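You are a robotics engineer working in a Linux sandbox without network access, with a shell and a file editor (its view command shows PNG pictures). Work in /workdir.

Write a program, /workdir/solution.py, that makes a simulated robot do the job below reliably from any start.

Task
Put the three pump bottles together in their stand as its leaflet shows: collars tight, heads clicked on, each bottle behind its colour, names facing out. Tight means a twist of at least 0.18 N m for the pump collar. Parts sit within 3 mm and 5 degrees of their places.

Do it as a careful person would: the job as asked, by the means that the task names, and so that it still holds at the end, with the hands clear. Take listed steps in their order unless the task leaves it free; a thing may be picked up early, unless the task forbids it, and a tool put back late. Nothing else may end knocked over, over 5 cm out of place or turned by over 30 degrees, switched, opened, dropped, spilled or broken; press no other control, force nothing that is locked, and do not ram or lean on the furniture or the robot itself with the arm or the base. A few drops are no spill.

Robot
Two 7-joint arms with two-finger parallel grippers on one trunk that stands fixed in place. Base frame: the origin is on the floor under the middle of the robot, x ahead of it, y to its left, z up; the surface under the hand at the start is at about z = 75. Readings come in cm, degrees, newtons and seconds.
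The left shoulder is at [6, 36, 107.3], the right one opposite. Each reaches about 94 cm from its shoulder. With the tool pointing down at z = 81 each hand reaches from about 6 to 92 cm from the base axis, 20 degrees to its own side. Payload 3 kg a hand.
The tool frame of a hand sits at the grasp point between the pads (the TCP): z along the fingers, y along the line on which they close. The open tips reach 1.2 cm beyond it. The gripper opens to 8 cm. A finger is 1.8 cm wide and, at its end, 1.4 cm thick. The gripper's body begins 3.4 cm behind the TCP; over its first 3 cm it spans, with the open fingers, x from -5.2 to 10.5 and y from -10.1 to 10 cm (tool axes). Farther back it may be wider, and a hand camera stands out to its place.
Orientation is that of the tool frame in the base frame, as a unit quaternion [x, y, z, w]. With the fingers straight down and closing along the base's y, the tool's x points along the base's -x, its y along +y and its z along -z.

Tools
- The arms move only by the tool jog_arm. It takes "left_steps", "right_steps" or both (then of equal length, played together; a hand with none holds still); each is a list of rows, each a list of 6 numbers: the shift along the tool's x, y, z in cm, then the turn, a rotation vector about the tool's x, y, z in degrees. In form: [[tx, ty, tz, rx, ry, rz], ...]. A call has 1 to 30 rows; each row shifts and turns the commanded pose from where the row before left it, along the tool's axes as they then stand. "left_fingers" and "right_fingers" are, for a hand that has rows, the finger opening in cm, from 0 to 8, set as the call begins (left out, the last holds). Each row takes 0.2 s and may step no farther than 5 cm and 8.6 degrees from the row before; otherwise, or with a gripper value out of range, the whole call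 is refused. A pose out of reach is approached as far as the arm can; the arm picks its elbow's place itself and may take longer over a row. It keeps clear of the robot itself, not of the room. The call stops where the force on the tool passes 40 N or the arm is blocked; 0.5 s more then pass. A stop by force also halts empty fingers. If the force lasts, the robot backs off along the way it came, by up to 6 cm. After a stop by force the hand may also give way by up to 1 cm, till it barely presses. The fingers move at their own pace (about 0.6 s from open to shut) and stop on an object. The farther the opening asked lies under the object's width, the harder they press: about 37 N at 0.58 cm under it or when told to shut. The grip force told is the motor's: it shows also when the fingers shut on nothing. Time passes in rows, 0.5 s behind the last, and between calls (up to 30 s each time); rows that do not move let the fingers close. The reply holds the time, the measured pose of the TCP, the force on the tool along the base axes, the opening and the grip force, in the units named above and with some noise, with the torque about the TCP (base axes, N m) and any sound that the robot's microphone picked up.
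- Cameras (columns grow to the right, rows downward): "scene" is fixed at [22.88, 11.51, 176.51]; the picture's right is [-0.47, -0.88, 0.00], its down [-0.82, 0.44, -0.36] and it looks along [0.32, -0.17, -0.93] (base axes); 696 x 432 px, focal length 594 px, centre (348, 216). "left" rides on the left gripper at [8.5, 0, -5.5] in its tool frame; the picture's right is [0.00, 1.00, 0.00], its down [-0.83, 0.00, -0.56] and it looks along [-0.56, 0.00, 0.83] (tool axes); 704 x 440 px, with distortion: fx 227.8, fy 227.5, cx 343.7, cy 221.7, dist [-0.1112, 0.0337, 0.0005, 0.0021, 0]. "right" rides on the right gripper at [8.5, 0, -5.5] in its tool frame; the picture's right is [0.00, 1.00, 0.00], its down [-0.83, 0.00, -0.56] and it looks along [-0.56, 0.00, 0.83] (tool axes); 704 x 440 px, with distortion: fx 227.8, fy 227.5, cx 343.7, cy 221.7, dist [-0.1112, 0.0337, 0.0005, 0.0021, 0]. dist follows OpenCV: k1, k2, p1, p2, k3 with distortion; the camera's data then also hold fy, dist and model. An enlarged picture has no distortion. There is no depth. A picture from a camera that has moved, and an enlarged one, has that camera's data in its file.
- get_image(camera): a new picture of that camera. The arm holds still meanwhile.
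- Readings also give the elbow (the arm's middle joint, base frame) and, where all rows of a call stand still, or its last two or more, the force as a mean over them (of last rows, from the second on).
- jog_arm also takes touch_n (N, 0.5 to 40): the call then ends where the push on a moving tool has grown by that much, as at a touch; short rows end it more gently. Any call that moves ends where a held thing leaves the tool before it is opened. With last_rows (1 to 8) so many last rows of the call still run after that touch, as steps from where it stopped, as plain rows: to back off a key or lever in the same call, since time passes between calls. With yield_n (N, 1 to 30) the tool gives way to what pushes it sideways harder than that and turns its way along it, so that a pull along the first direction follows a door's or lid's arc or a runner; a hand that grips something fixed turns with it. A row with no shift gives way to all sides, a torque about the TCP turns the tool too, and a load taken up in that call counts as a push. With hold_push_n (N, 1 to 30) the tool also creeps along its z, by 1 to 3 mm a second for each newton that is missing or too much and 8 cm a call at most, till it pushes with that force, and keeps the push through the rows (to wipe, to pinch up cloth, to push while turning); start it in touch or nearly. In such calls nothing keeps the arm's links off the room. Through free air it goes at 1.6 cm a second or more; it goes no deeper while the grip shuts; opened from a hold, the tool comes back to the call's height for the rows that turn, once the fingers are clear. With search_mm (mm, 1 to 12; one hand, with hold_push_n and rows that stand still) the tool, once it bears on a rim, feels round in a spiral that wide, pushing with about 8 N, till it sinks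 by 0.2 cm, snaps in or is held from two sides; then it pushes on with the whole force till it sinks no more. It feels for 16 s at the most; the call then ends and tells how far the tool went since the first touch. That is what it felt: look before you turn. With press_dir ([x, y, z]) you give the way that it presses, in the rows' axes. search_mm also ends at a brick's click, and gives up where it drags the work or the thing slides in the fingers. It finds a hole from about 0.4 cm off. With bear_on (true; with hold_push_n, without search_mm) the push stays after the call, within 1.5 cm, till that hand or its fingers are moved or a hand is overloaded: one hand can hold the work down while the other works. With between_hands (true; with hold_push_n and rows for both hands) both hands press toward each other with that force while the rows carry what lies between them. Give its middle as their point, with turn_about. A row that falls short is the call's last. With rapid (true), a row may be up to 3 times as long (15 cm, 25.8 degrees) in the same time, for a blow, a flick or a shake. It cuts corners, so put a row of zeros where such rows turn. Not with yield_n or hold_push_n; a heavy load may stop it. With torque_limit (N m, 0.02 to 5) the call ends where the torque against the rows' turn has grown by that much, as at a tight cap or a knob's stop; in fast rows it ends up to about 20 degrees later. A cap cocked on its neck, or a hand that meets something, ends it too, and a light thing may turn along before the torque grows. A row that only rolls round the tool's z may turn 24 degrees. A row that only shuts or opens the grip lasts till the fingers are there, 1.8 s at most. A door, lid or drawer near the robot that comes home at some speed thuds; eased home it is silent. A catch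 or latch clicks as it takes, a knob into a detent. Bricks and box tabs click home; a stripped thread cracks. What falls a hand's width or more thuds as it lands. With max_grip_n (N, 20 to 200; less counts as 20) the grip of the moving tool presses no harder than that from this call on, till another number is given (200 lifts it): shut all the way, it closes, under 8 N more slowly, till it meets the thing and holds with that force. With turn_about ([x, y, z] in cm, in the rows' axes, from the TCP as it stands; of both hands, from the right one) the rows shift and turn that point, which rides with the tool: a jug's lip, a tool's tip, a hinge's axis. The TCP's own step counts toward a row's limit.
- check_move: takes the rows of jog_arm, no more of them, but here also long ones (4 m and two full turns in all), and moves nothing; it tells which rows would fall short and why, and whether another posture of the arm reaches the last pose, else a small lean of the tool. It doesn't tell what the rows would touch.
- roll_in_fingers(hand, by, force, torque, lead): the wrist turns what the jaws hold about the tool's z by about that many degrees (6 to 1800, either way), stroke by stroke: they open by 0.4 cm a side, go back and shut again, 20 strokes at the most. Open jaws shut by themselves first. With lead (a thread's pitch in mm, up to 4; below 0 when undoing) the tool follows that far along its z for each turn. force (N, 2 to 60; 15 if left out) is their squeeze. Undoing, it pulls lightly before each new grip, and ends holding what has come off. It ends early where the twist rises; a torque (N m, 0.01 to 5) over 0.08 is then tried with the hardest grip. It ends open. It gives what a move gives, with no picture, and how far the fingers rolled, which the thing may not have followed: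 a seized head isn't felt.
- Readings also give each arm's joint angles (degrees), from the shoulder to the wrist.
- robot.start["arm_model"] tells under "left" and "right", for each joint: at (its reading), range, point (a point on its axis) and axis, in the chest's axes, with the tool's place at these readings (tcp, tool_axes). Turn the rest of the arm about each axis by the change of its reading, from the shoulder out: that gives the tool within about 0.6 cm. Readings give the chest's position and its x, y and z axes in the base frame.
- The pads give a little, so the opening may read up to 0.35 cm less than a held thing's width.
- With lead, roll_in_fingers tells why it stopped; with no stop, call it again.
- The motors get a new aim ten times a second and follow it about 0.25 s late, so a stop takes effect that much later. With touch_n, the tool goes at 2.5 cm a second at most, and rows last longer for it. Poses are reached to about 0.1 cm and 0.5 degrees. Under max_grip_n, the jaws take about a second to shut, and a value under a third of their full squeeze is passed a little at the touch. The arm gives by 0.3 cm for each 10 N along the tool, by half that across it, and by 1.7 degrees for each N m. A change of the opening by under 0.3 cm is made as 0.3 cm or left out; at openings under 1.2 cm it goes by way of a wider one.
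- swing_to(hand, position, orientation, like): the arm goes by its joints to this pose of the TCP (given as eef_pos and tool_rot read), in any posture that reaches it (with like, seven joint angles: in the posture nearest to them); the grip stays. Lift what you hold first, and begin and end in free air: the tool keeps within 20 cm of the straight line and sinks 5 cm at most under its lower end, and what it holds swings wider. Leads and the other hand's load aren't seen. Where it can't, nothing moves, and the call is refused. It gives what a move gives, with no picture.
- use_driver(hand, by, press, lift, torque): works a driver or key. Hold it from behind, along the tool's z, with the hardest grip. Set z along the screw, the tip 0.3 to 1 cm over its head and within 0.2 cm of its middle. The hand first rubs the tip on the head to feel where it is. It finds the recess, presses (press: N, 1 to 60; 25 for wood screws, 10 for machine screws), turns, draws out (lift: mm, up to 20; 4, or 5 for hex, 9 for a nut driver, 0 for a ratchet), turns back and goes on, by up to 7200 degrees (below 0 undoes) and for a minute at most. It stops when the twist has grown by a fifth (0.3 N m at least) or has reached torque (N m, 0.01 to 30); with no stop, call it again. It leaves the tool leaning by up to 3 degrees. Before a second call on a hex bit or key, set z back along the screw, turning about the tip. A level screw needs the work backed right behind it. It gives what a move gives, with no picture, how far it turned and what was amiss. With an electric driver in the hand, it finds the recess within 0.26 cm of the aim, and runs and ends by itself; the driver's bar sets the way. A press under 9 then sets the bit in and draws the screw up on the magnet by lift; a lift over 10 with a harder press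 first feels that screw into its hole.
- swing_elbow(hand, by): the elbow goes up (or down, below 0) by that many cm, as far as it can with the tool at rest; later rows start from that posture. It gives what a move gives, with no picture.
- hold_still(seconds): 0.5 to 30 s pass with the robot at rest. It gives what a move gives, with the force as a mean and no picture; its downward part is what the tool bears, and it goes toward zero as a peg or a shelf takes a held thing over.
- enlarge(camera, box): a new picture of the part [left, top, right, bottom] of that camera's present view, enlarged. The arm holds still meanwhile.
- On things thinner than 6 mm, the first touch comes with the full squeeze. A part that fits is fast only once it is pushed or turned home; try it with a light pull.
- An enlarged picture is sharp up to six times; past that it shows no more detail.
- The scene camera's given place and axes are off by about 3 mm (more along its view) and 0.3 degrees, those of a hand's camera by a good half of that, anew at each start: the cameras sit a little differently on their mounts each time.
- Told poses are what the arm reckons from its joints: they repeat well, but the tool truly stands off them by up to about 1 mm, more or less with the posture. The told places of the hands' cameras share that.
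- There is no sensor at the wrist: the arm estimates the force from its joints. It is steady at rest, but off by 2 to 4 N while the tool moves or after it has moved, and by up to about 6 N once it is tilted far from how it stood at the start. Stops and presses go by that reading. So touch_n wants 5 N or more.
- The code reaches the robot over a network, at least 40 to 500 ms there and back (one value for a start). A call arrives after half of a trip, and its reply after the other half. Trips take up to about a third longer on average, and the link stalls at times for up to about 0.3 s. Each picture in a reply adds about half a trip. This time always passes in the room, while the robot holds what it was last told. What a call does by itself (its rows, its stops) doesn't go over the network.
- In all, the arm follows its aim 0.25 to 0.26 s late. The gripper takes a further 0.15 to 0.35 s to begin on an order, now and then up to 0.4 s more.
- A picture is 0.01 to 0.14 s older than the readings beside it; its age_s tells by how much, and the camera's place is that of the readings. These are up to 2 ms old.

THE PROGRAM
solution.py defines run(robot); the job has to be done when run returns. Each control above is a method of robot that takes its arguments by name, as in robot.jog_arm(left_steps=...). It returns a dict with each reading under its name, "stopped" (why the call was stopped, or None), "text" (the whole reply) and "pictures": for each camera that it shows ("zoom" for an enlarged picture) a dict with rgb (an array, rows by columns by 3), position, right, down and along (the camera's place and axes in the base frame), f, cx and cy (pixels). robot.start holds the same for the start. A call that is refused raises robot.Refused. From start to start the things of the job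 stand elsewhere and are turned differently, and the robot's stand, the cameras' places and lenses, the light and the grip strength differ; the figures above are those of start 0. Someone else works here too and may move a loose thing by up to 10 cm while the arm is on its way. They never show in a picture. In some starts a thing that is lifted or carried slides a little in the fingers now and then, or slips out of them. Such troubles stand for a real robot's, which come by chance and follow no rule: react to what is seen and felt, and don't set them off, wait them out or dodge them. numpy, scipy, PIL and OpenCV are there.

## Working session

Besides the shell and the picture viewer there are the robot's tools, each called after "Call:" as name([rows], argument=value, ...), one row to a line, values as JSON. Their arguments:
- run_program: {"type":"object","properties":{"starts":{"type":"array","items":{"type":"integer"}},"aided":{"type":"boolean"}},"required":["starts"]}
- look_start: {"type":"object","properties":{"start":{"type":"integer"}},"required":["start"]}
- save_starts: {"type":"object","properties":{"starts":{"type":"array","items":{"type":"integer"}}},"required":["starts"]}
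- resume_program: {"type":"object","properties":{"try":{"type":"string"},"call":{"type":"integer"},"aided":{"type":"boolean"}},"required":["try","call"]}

Start 0 reads:
time_s: 0.0
left_eef_pos: [55.72, 23.94, 104.71]
left_tool_rot: [0.001, 1.0, 0.0, 0.0]
left_wrist_force: [0.0, 0.0, 0.0]
left_torque: [0.0, 0.0, 0.0]
left_grip_width: 8.0
left_finger_force: 0.0
left_joint angles: [6.3, -4.6, 7.2, 127.7, 0.6, 57.0, 13.1]
left_elbow: [11.52, 34.41, 139.5]
right_eef_pos: [56.34, -24.12, 108.53]
right_tool_rot: [0.0, 1.0, 0.0, -0.001]
right_wrist_force: [0.0, 0.0, 0.0]
right_torque: [0.0, 0.0, 0.0]
right_grip_width: 8.0
right_finger_force: 0.0
right_joint angles: [7.7, -5.8, 5.5, 123.1, 0.6, 62.7, 12.8]
right_elbow: [10.8, -34.58, 139.62]
chest position: [0.01, -0.0, 107.32]
chest axes: [[1.0, -0.0002, 0.0], [0.0002, 1.0, 0.0], [0.0, 0.0, 1.0]]
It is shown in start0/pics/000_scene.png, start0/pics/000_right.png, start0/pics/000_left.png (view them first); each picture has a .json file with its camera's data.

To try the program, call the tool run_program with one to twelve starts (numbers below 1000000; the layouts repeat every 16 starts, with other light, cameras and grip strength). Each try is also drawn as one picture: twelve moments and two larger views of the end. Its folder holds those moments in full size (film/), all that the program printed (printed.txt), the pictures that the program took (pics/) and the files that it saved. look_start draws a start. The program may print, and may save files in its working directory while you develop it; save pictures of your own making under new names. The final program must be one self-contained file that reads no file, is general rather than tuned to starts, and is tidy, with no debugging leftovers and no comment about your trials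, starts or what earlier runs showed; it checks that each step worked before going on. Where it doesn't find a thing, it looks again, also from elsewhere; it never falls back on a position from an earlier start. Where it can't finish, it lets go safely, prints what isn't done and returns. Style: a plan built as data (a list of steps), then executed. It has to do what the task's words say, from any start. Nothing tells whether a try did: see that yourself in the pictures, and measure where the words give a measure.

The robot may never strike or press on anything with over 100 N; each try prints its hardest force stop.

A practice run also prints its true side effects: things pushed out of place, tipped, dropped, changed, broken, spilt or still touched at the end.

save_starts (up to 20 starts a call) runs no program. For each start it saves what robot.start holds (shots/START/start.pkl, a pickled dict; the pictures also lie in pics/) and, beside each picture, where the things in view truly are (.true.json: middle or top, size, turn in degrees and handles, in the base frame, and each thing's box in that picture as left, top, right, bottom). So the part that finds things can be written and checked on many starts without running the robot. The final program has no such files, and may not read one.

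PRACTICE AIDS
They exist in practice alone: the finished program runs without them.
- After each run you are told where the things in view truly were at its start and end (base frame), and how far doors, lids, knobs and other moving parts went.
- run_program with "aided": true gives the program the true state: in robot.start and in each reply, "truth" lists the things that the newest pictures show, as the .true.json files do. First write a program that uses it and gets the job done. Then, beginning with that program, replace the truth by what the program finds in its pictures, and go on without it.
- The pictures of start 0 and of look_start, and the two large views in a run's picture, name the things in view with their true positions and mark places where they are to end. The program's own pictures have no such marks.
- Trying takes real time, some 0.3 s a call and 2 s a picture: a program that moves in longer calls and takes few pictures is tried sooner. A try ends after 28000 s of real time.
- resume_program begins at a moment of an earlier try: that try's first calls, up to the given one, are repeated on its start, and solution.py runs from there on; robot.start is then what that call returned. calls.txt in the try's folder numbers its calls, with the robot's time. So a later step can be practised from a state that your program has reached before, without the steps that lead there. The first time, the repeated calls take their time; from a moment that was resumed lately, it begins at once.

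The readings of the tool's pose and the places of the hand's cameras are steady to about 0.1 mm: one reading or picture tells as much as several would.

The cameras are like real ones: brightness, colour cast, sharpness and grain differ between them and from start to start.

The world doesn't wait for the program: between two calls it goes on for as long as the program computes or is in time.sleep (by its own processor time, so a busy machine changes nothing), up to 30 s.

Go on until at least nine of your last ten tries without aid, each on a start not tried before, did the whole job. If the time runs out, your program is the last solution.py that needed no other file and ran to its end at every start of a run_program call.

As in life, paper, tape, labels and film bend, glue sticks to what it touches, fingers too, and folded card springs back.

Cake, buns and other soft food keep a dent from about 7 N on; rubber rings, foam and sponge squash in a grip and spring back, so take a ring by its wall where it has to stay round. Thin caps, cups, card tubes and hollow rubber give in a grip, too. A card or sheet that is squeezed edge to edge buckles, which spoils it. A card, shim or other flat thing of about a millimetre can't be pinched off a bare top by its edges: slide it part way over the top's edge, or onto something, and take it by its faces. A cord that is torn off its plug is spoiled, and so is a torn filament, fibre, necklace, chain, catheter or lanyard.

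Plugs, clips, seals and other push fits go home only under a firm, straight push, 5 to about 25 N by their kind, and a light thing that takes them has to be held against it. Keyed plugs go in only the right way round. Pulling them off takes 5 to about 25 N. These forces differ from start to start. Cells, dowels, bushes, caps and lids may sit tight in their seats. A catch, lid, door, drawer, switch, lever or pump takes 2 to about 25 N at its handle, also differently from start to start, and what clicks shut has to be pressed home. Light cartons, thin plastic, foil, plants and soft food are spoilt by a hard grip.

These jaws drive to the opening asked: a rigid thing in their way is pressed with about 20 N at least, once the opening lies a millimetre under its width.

```bash
cd /workdir; ls -laR . | head -50; cat start0/pics/*.json; nproc; free -g; python3 -c "import cv2, numpy, scipy; print(cv2.__version__, numpy.__version__, scipy.__version__)"
```

```text
.:
total 16
drwxr-xr-x  4 agent agent 4096 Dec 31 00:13 .
drwxr-xr-x 22 root  root  4096 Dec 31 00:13 ..
drwxr-xr-x  2 agent agent 4096 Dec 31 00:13 pics
drwxr-xr-x  3 agent agent 4096 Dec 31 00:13 start0

./pics:
total 8
drwxr-xr-x 2 agent agent 4096 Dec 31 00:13 .
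drwxr-xr-x 4 agent agent 4096 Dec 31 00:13 ..

./start0:
total 12
drwxr-xr-x 3 agent agent 4096 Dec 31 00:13 .
drwxr-xr-x 4 agent agent 4096 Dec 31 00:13 ..
drwxr-xr-x 2 agent agent 4096 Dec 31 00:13 pics

./start0/pics:
total 1348
drwxr-xr-x 2 agent agent   4096 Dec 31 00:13 .
drwxr-xr-x 3 agent agent   4096 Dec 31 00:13 ..
-rw-r--r-- 1 agent agent    272 Jan  1  1970 000_left.json
-rw-r--r-- 1 agent agent 441873 Jan  1  1970 000_left.png
-rw-r--r-- 1 agent agent    272 Jan  1  1970 000_right.json
-rw-r--r-- 1 agent agent 422176 Jan  1  1970 000_right.png
-rw-r--r-- 1 agent agent    197 Jan  1  1970 000_scene.json
-rw-r--r-- 1 agent agent 490712 Jan  1  1970 000_scene.png
{"position": [47.28, 23.88, 110.19], "right": [-0.0007, 1.0, 0.0019], "down": [0.8278, -0.0004, 0.5611], "along": [0.5611, 0.0019, -0.8278], "f": 227.8, "cx": 343.7, "cy": 221.7, "fy": 227.5, "dist": [-0.1112, 0.0337, 0.0005, 0.0021, 0], "model": "radial", "age_s": 0.042}{"position": [47.91, -24.06, 113.92], "right": [-0.0009, 1.0, 0.0008], "down": [0.8279, 0.0003, 0.5608], "along": [0.5608, 0.0012, -0.8279], "f": 227.8, "cx": 343.7, "cy": 221.7, "fy": 227.5, "dist": [-0.1112, 0.0337, 0.0005, 0.0021, 0], "model": "radial", "age_s": 0.032}{"position": [22.88, 11.51, 176.51], "right": [-0.4739, -0.8806, 0.0], "down": [-0.8215, 0.4421, -0.3601], "along": [0.3171, -0.1707, -0.9329], "f": 593.5, "cx": 348.0, "cy": 216.0, "age_s": 0.039}2
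               total        used        free      shared  buff/cache   available
Mem:               3           0           3           0           0           3
Swap:              0           0           0
4.12.0 2.3.5 1.16.1
```

View /workdir/start0/pics/000_scene.png

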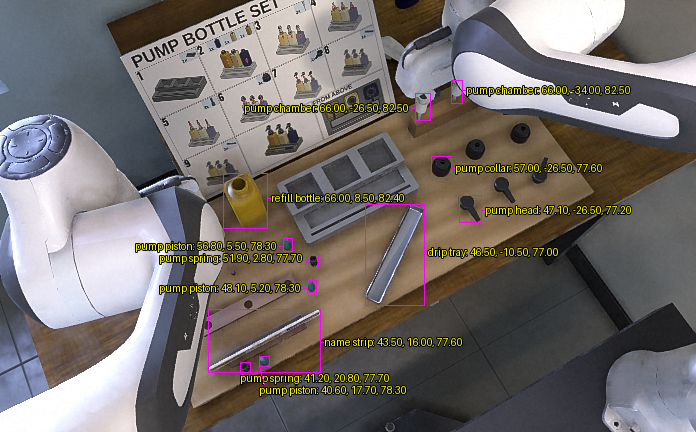

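View /workdir/start0/pics/000_right.png

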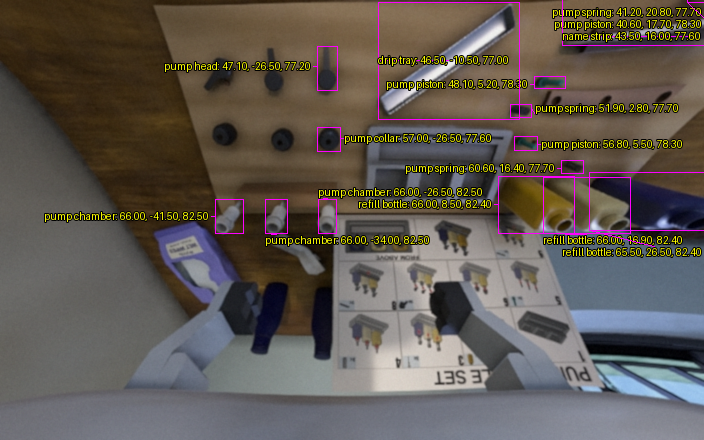

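View /workdir/start0/pics/000_left.png

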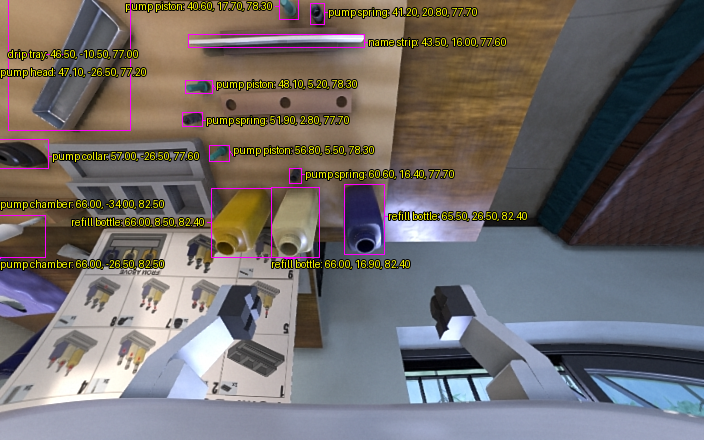

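Call:
save_starts(starts=[0,1,2,3,4,5,6,7,8,9,10,11,12,13,14,15])

```text
shots/0: start.pkl, pics/000_scene.true.json, pics/000_right.true.json, pics/000_left.true.json
shots/1: start.pkl, pics/000_scene.true.json, pics/000_right.true.json, pics/000_left.true.json
shots/2: start.pkl, pics/000_scene.true.json, pics/000_right.true.json, pics/000_left.true.json
shots/3: start.pkl, pics/000_scene.true.json, pics/000_right.true.json, pics/000_left.true.json
shots/4: start.pkl, pics/000_scene.true.json, pics/000_right.true.json, pics/000_left.true.json
shots/5: start.pkl, pics/000_scene.true.json, pics/000_right.true.json, pics/000_left.true.json
shots/6: start.pkl, pics/000_scene.true.json, pics/000_right.true.json, pics/000_left.true.json
shots/7: start.pkl, pics/000_scene.true.json, pics/000_right.true.json, pics/000_left.true.json
shots/8: start.pkl, pics/000_scene.true.json, pics/000_right.true.json, pics/000_left.true.json
shots/9: start.pkl, pics/000_scene.true.json, pics/000_right.true.json, pics/000_left.true.json
shots/10: start.pkl, pics/000_scene.true.json, pics/000_right.true.json, pics/000_left.true.json
shots/11: start.pkl, pics/000_scene.true.json, pics/000_right.true.json, pics/000_left.true.json
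shots/12: start.pkl, pics/000_scene.true.json, pics/000_right.true.json, pics/000_left.true.json
shots/13: start.pkl, pics/000_scene.true.json, pics/000_right.true.json, pics/000_left.true.json
shots/14: start.pkl, pics/000_scene.true.json, pics/000_right.true.json, pics/000_left.true.json
shots/15: start.pkl, pics/000_scene.true.json, pics/000_right.true.json, pics/000_left.true.json
```

```bash
cd /workdir; ls -R shots | head -30; cat shots/0/pics/*scene*.true.json
```

```text
shots:
0
1
10
11
12
13
14
15
2
3
4
5
6
7
8
9

shots/0:
pics
start.pkl

shots/0/pics:
000_left.json
000_left.png
000_left.true.json
000_right.json
000_right.png
000_right.true.json
000_scene.json
{"time_s": 0.0, "things": [{"name": "refill bottle", "centre": [66.0, 8.5, 82.4], "size": [5.2, 5.2, 12.4], "yaw": -90.0, "tilt": 0, "foot_top_z": [76.2, 88.6], "box": [223, 173, 267, 228]}, {"name": "pump chamber", "centre": [66.0, -26.5, 82.5], "size": [2.6, 2.6, 12.6], "yaw": -90.0, "tilt": 0, "foot_top_z": [76.2, 88.8], "box": [415, 93, 430, 120]}, {"name": "pump spring", "centre": [51.9, 2.8, 77.7], "size": [1.3, 1.2, 3.0], "yaw": -165.0, "tilt": 0, "foot_top_z": [76.2, 79.2], "box": [309, 255, 318, 267]}, {"name": "pump piston", "centre": [56.8, 5.5, 78.3], "size": [1.4, 1.4, 4.2], "yaw": -48.0, "tilt": 0, "foot_top_z": [76.2, 80.4], "box": [283, 238, 292, 251]}, {"name": "refill bottle", "centre": [66.0, 16.9, 82.4], "size": [5.2, 5.2, 12.4], "yaw": -86.0, "tilt": 0, "foot_top_z": [76.2, 88.6]}, {"name": "pump chamber", "centre": [66.0, -34.0, 82.5], "size": [2.6, 2.6, 12.6], "yaw": -90.0, "tilt": 0, "foot_top_z": [76.2, 88.8], "box": [451, 80, 462, 103]}, {"name": "pump spring", "centre": [41.2, 20.8, 77.7], "size": [1.3, 1.2, 3.0], "yaw": 23.0, "tilt": 0, "foot_top_z": [76.2, 79.2], "box": [240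, 362, 250, 372]}, {"name": "pump piston", "centre": [40.6, 17.7, 78.3], "size": [1.4, 1.4, 4.2], "yaw": -146.0, "tilt": 0, "foot_top_z": [76.2, 80.4], "box": [259, 356, 269, 366]}, {"name": "refill bottle", "centre": [65.5, 26.5, 82.4], "size": [5.2, 5.2, 12.4], "yaw": -82.0, "tilt": 0, "foot_top_z": [76.2, 88.6]}, {"name": "pump chamber", "centre": [66.0, -41.5, 82.5], "size": [2.6, 2.6, 12.6], "yaw": -90.0, "tilt": 0, "foot_top_z": [76.2, 88.8]}, {"name": "pump spring", "centre": [60.6, 16.4, 77.7], "size": [1.3, 1.2, 3.0], "yaw": 20.0, "tilt": 0, "foot_top_z": [76.2, 79.2]}, {"name": "pump piston", "centre": [48.1, 5.2, 78.3], "size": [1.4, 1.4, 4.2], "yaw": -31.0, "tilt": 0, "foot_top_z": [76.2, 80.4], "box": [307, 280, 316, 292]}, {"name": "drip tray", "centre": [46.5, -10.5, 77.0], "size": [19.0, 2.8, 1.7], "yaw": -54.0, "tilt": 0, "foot_top_z": [76.2, 77.9], "box": [365, 204, 424, 305]}, {"name": "name strip", "centre": [43.5, 16.0, 77.6], "size": [20.0, 0.4, 2.8], "yaw": -90.0, "tilt": 0, "foot_top_z": [76.2, 79.0], "box": [208, 309, 320, 372]}, {"name": "pump collar", "centre": [57.0, -26.5, 77.6], "size": [3.5, 3.5, 2.8], "yaw": -90.0, "tilt": 0, "foot_top_z": [76.2, 79.0], "box": [431, 156, 451, 177]}, {"name": "pump head", "centre": [47.1, -26.5, 77.2], "size": [2.6, 5.3, 2.1], "yaw": -90.0, "tilt": 0, "foot_top_z": [76.2, 78.3], "box": [459, 195, 481, 222]}]}
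```

```bash
cd /workdir; python3 - <<'E'
import pickle, json
d=pickle.load(open('shots/0/start.pkl','rb'))
for k,v in d.items():
    if k=='pictures':
        for c,p in v.items(): print(c,{a:(b if a!='rgb' else b.shape) for a,b in p.items()})
    else: print(k,':',v)
for c in ['right','left']:
    t=json.load(open(f'shots/0/pics/000_{c}.true.json'))
    print(c, [k for k in t])
    for x in t['things']: print(x)
E
```

```text
stopped : None
text : time_s: 0.0
left_eef_pos: [55.72, 23.94, 104.71]
left_tool_rot: [0.001, 1.0, 0.0, 0.0]
left_wrist_force: [0.0, 0.0, 0.0]
left_torque: [0.0, 0.0, 0.0]
left_grip_width: 8.0
left_finger_force: 0.0
left_joint angles: [6.3, -4.6, 7.2, 127.7, 0.6, 57.0, 13.1]
left_elbow: [11.52, 34.41, 139.5]
right_eef_pos: [56.34, -24.12, 108.53]
right_tool_rot: [0.0, 1.0, 0.0, -0.001]
right_wrist_force: [0.0, 0.0, 0.0]
right_torque: [0.0, 0.0, 0.0]
right_grip_width: 8.0
right_finger_force: 0.0
right_joint angles: [7.7, -5.8, 5.5, 123.1, 0.6, 62.7, 12.8]
right_elbow: [10.8, -34.58, 139.62]
chest position: [0.01, -0.0, 107.32]
chest axes: [[1.0, -0.0002, 0.0], [0.0002, 1.0, 0.0], [0.0, 0.0, 1.0]]
time_s : 0.0
left_eef_pos : [55.72, 23.94, 104.71]
left_tool_rot : [0.001, 1.0, 0.0, 0.0]
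left_wrist_force : [0.0, 0.0, 0.0]
left_torque : [0.0, 0.0, 0.0]
left_grip_width : 8.0
left_finger_force : 0.0
left_joint angles : [6.3, -4.6, 7.2, 127.7, 0.6, 57.0, 13.1]
left_elbow : [11.52, 34.41, 139.5]
right_eef_pos : [56.34, -24.12, 108.53]
right_tool_rot : [0.0, 1.0, 0.0, -0.001]
right_wrist_force : [0.0, 0.0, 0.0]
right_torque : [0.0, 0.0, 0.0]
right_grip_width : 8.0
right_finger_force : 0.0
right_joint angles : [7.7, -5.8, 5.5, 123.1, 0.6, 62.7, 12.8]
right_elbow : [10.8, -34.58, 139.62]
chest position : [0.01, -0.0, 107.32]
chest axes : [[1.0, -0.0002, 0.0], [0.0002, 1.0, 0.0], [0.0, 0.0, 1.0]]
scene {'position': array([ 22.88,  11.51, 176.51]), 'right': array([-0.4739, -0.8806,  0.    ]), 'down': array([-0.8215,  0.4421, -0.3601]), 'along': array([ 0.3171, -0.1707, -0.9329]), 'f': 593.5, 'cx': 348.0, 'cy': 216.0, 'age_s': 0.039, 'rgb': (432, 696, 3)}
right {'position': array([ 47.91, -24.06, 113.92]), 'right': array([-9.e-04,  1.e+00,  8.e-04]), 'down': array([8.279e-01, 3.000e-04, 5.608e-01]), 'along': array([ 0.5608,  0.0012, -0.8279]), 'f': 227.8, 'cx': 343.7, 'cy': 221.7, 'fy': 227.5, 'dist': array([-0.1112,  0.0337,  0.0005,  0.0021,  0.    ]), 'model': 'radial', 'age_s': 0.032, 'rgb': (440, 704, 3)}
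left {'position': array([ 47.28,  23.88, 110.19]), 'right': array([-7.0e-04,  1.0e+00,  1.9e-03]), 'down': array([ 8.278e-01, -4.000e-04,  5.611e-01]), 'along': array([ 0.5611,  0.0019, -0.8278]), 'f': 227.8, 'cx': 343.7, 'cy': 221.7, 'fy': 227.5, 'dist': array([-0.1112,  0.0337,  0.0005,  0.0021,  0.    ]), 'model': 'radial', 'age_s': 0.042, 'rgb': (440, 704, 3)}
arm_model : {'left': {'at': [6.34, -4.62, 7.19, 127.67, 0.64, 56.98, 13.11], 'range': [[-164.0, 164.0], [-99.0, 99.0], [-164.0, 164.0], [6.0, 174.0], [-164.0, 164.0], [-33.0, 179.0], [-209.0, 119.0]], 'point': [[6.0, 36.0, 0.0], [6.0, 36.0, 0.0], [3.47, 36.28, 31.5], [11.47, 34.35, 32.16], [47.16, 25.92, 18.11], [47.16, 25.92, 18.11], [55.72, 23.93, 7.4]], 'axis': [[0.0, 0.0, -1.0], [0.1104, 0.9939, 0.0], [0.08, -0.0089, -0.9968], [0.2336, 0.9723, 0.0101], [-0.816, 0.1904, 0.5459], [0.2276, 0.9738, 0.0006], [0.0009, -0.0009, 1.0]], 'slides': [False, False, False, False, False, False, False], 'tcp': [55.71, 23.94, -2.6], 'tool_axes': [[-1.0, 0.0007, 0.0009], [0.0007, 1.0, 0.0009], [-0.0009, 0.0009, -1.0]]}, 'right': {'at': [7.67, -5.76, 5.46, 123.08, 0.62, 62.7, 12.85], 'range': [[-164.0, 164.0], [-99.0, 99.0], [-164.0, 164.0], [6.0, 174.0], [-164.0, 164.0], [-33.0, 179.0], [-209.0, 119.0]], 'point': [[6.0, -36.0, 0.0], [6.0, -36.0, 0.0], [2.86, -36.42, 31.44], [10.85, -34.55, 32.26], [47.78, -26.06, 21.95], [47.78, -26.06, 21.95], [56.36, -24.1, 11.24]], 'axis': [[0.0, 0.0, 1.0], [-0.1335, 0.9911, 0.0], [-0.0994, -0.0134, 0.995], [-0.2268, 0.9739, -0.0096], [0.8661, 0.1971, -0.4594], [-0.2219, 0.9751, 0.0], [-0.0009, -0.0002, -1.0]], 'slides': [False, False, False, False, False, False, False], 'tcp': [56.35, -24.11, 1.24], 'tool_axes': [[-1.0, 0.0005, 0.0009], [0.0005, 1.0, -0.0002], [-0.0009, -0.0002, -1.0]]}}
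right ['time_s', 'things']
{'name': 'refill bottle', 'centre': [66.0, 8.5, 82.4], 'size': [5.2, 5.2, 12.4], 'yaw': -90.0, 'tilt': 0, 'foot_top_z': [76.2, 88.6], 'box': [498, 176, 574, 233]}
{'name': 'pump chamber', 'centre': [66.0, -26.5, 82.5], 'size': [2.6, 2.6, 12.6], 'yaw': -90.0, 'tilt': 0, 'foot_top_z': [76.2, 88.8], 'box': [318, 199, 336, 233]}
{'name': 'pump spring', 'centre': [51.9, 2.8, 77.7], 'size': [1.3, 1.2, 3.0], 'yaw': -165.0, 'tilt': 0, 'foot_top_z': [76.2, 79.2], 'box': [510, 104, 531, 117]}
{'name': 'pump piston', 'centre': [56.8, 5.5, 78.3], 'size': [1.4, 1.4, 4.2], 'yaw': -48.0, 'tilt': 0, 'foot_top_z': [76.2, 80.4], 'box': [514, 136, 537, 150]}
{'name': 'refill bottle', 'centre': [66.0, 16.9, 82.4], 'size': [5.2, 5.2, 12.4], 'yaw': -86.0, 'tilt': 0, 'foot_top_z': [76.2, 88.6], 'box': [543, 177, 630, 233]}
{'name': 'pump chamber', 'centre': [66.0, -34.0, 82.5], 'size': [2.6, 2.6, 12.6], 'yaw': -90.0, 'tilt': 0, 'foot_top_z': [76.2, 88.8], 'box': [265, 199, 287, 233]}
{'name': 'pump spring', 'centre': [41.2, 20.8, 77.7], 'size': [1.3, 1.2, 3.0], 'yaw': 23.0, 'tilt': 0, 'foot_top_z': [76.2, 79.2], 'box': [718, -54, 831, 3]}
{'name': 'pump piston', 'centre': [40.6, 17.7, 78.3], 'size': [1.4, 1.4, 4.2], 'yaw': -146.0, 'tilt': 0, 'foot_top_z': [76.2, 80.4], 'box': [687, -59, 812, 2]}
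{'name': 'refill bottle', 'centre': [65.5, 26.5, 82.4], 'size': [5.2, 5.2, 12.4], 'yaw': -82.0, 'tilt': 0, 'foot_top_z': [76.2, 88.6], 'box': [589, 172, 720, 230]}
{'name': 'pump chamber', 'centre': [66.0, -41.5, 82.5], 'size': [2.6, 2.6, 12.6], 'yaw': -90.0, 'tilt': 0, 'foot_top_z': [76.2, 88.8], 'box': [215, 199, 243, 233]}
{'name': 'pump spring', 'centre': [60.6, 16.4, 77.7], 'size': [1.3, 1.2, 3.0], 'yaw': 20.0, 'tilt': 0, 'foot_top_z': [76.2, 79.2], 'box': [561, 160, 583, 173]}
{'name': 'pump piston', 'centre': [48.1, 5.2, 78.3], 'size': [1.4, 1.4, 4.2], 'yaw': -31.0, 'tilt': 0, 'foot_top_z': [76.2, 80.4], 'box': [534, 76, 565, 88]}
{'name': 'drip tray', 'centre': [46.5, -10.5, 77.0], 'size': [19.0, 2.8, 1.7], 'yaw': -54.0, 'tilt': 0, 'foot_top_z': [76.2, 77.9], 'box': [378, 2, 519, 119]}
{'name': 'name strip', 'centre': [43.5, 16.0, 77.6], 'size': [20.0, 0.4, 2.8], 'yaw': -90.0, 'tilt': 0, 'foot_top_z': [76.2, 79.0], 'box': [562, -9, 826, 45]}
{'name': 'pump collar', 'centre': [57.0, -26.5, 77.6], 'size': [3.5, 3.5, 2.8], 'yaw': -90.0, 'tilt': 0, 'foot_top_z': [76.2, 79.0], 'box': [317, 127, 340, 151]}
{'name': 'pump head', 'centre': [47.1, -26.5, 77.2], 'size': [2.6, 5.3, 2.1], 'yaw': -90.0, 'tilt': 0, 'foot_top_z': [76.2, 78.3], 'box': [317, 46, 337, 90]}
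left ['time_s', 'things']
{'name': 'refill bottle', 'centre': [66.0, 8.5, 82.4], 'size': [5.2, 5.2, 12.4], 'yaw': -90.0, 'tilt': 0, 'foot_top_z': [76.2, 88.6], 'box': [211, 188, 271, 257]}
{'name': 'pump chamber', 'centre': [66.0, -26.5, 82.5], 'size': [2.6, 2.6, 12.6], 'yaw': -90.0, 'tilt': 0, 'foot_top_z': [76.2, 88.8], 'box': [-74, 215, 45, 257]}
{'name': 'pump spring', 'centre': [51.9, 2.8, 77.7], 'size': [1.3, 1.2, 3.0], 'yaw': -165.0, 'tilt': 0, 'foot_top_z': [76.2, 79.2], 'box': [182, 112, 202, 126]}
{'name': 'pump piston', 'centre': [56.8, 5.5, 78.3], 'size': [1.4, 1.4, 4.2], 'yaw': -48.0, 'tilt': 0, 'foot_top_z': [76.2, 80.4], 'box': [209, 145, 229, 161]}
{'name': 'refill bottle', 'centre': [66.0, 16.9, 82.4], 'size': [5.2, 5.2, 12.4], 'yaw': -86.0, 'tilt': 0, 'foot_top_z': [76.2, 88.6], 'box': [271, 187, 319, 257]}
{'name': 'pump chamber', 'centre': [66.0, -34.0, 82.5], 'size': [2.6, 2.6, 12.6], 'yaw': -90.0, 'tilt': 0, 'foot_top_z': [76.2, 88.8], 'box': [-80, 215, -12, 242]}
{'name': 'pump spring', 'centre': [41.2, 20.8, 77.7], 'size': [1.3, 1.2, 3.0], 'yaw': 23.0, 'tilt': 0, 'foot_top_z': [76.2, 79.2], 'box': [310, 3, 324, 24]}
{'name': 'pump piston', 'centre': [40.6, 17.7, 78.3], 'size': [1.4, 1.4, 4.2], 'yaw': -146.0, 'tilt': 0, 'foot_top_z': [76.2, 80.4], 'box': [279, -4, 298, 19]}
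{'name': 'refill bottle', 'centre': [65.5, 26.5, 82.4], 'size': [5.2, 5.2, 12.4], 'yaw': -82.0, 'tilt': 0, 'foot_top_z': [76.2, 88.6], 'box': [344, 184, 384, 254]}
{'name': 'pump chamber', 'centre': [66.0, -41.5, 82.5], 'size': [2.6, 2.6, 12.6], 'yaw': -90.0, 'tilt': 0, 'foot_top_z': [76.2, 88.8]}
{'name': 'pump spring', 'centre': [60.6, 16.4, 77.7], 'size': [1.3, 1.2, 3.0], 'yaw': 20.0, 'tilt': 0, 'foot_top_z': [76.2, 79.2], 'box': [289, 168, 301, 183]}
{'name': 'pump piston', 'centre': [48.1, 5.2, 78.3], 'size': [1.4, 1.4, 4.2], 'yaw': -31.0, 'tilt': 0, 'foot_top_z': [76.2, 80.4], 'box': [185, 80, 212, 93]}
{'name': 'drip tray', 'centre': [46.5, -10.5, 77.0], 'size': [19.0, 2.8, 1.7], 'yaw': -54.0, 'tilt': 0, 'foot_top_z': [76.2, 77.9], 'box': [8, -21, 130, 130]}
{'name': 'name strip', 'centre': [43.5, 16.0, 77.6], 'size': [20.0, 0.4, 2.8], 'yaw': -90.0, 'tilt': 0, 'foot_top_z': [76.2, 79.0], 'box': [188, 34, 364, 47]}
{'name': 'pump collar', 'centre': [57.0, -26.5, 77.6], 'size': [3.5, 3.5, 2.8], 'yaw': -90.0, 'tilt': 0, 'foot_top_z': [76.2, 79.0], 'box': [-15, 139, 48, 168]}
{'name': 'pump head', 'centre': [47.1, -26.5, 77.2], 'size': [2.6, 5.3, 2.1], 'yaw': -90.0, 'tilt': 0, 'foot_top_z': [76.2, 78.3], 'box': [-106, 54, -37, 95]}
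```

```bash
cd /workdir; mkdir -p v; python3 - <<'E'
from PIL import Image
for g in range(4):
    im=Image.new('RGB',(696*2,432*2))
    for i in range(4):
        im.paste(Image.open(f'shots/{g*4+i}/pics/000_scene.png'),((i%2)*696,(i//2)*432))
    im.save(f'v/scenes{g}.png')
E
```

```text
(no output)
```

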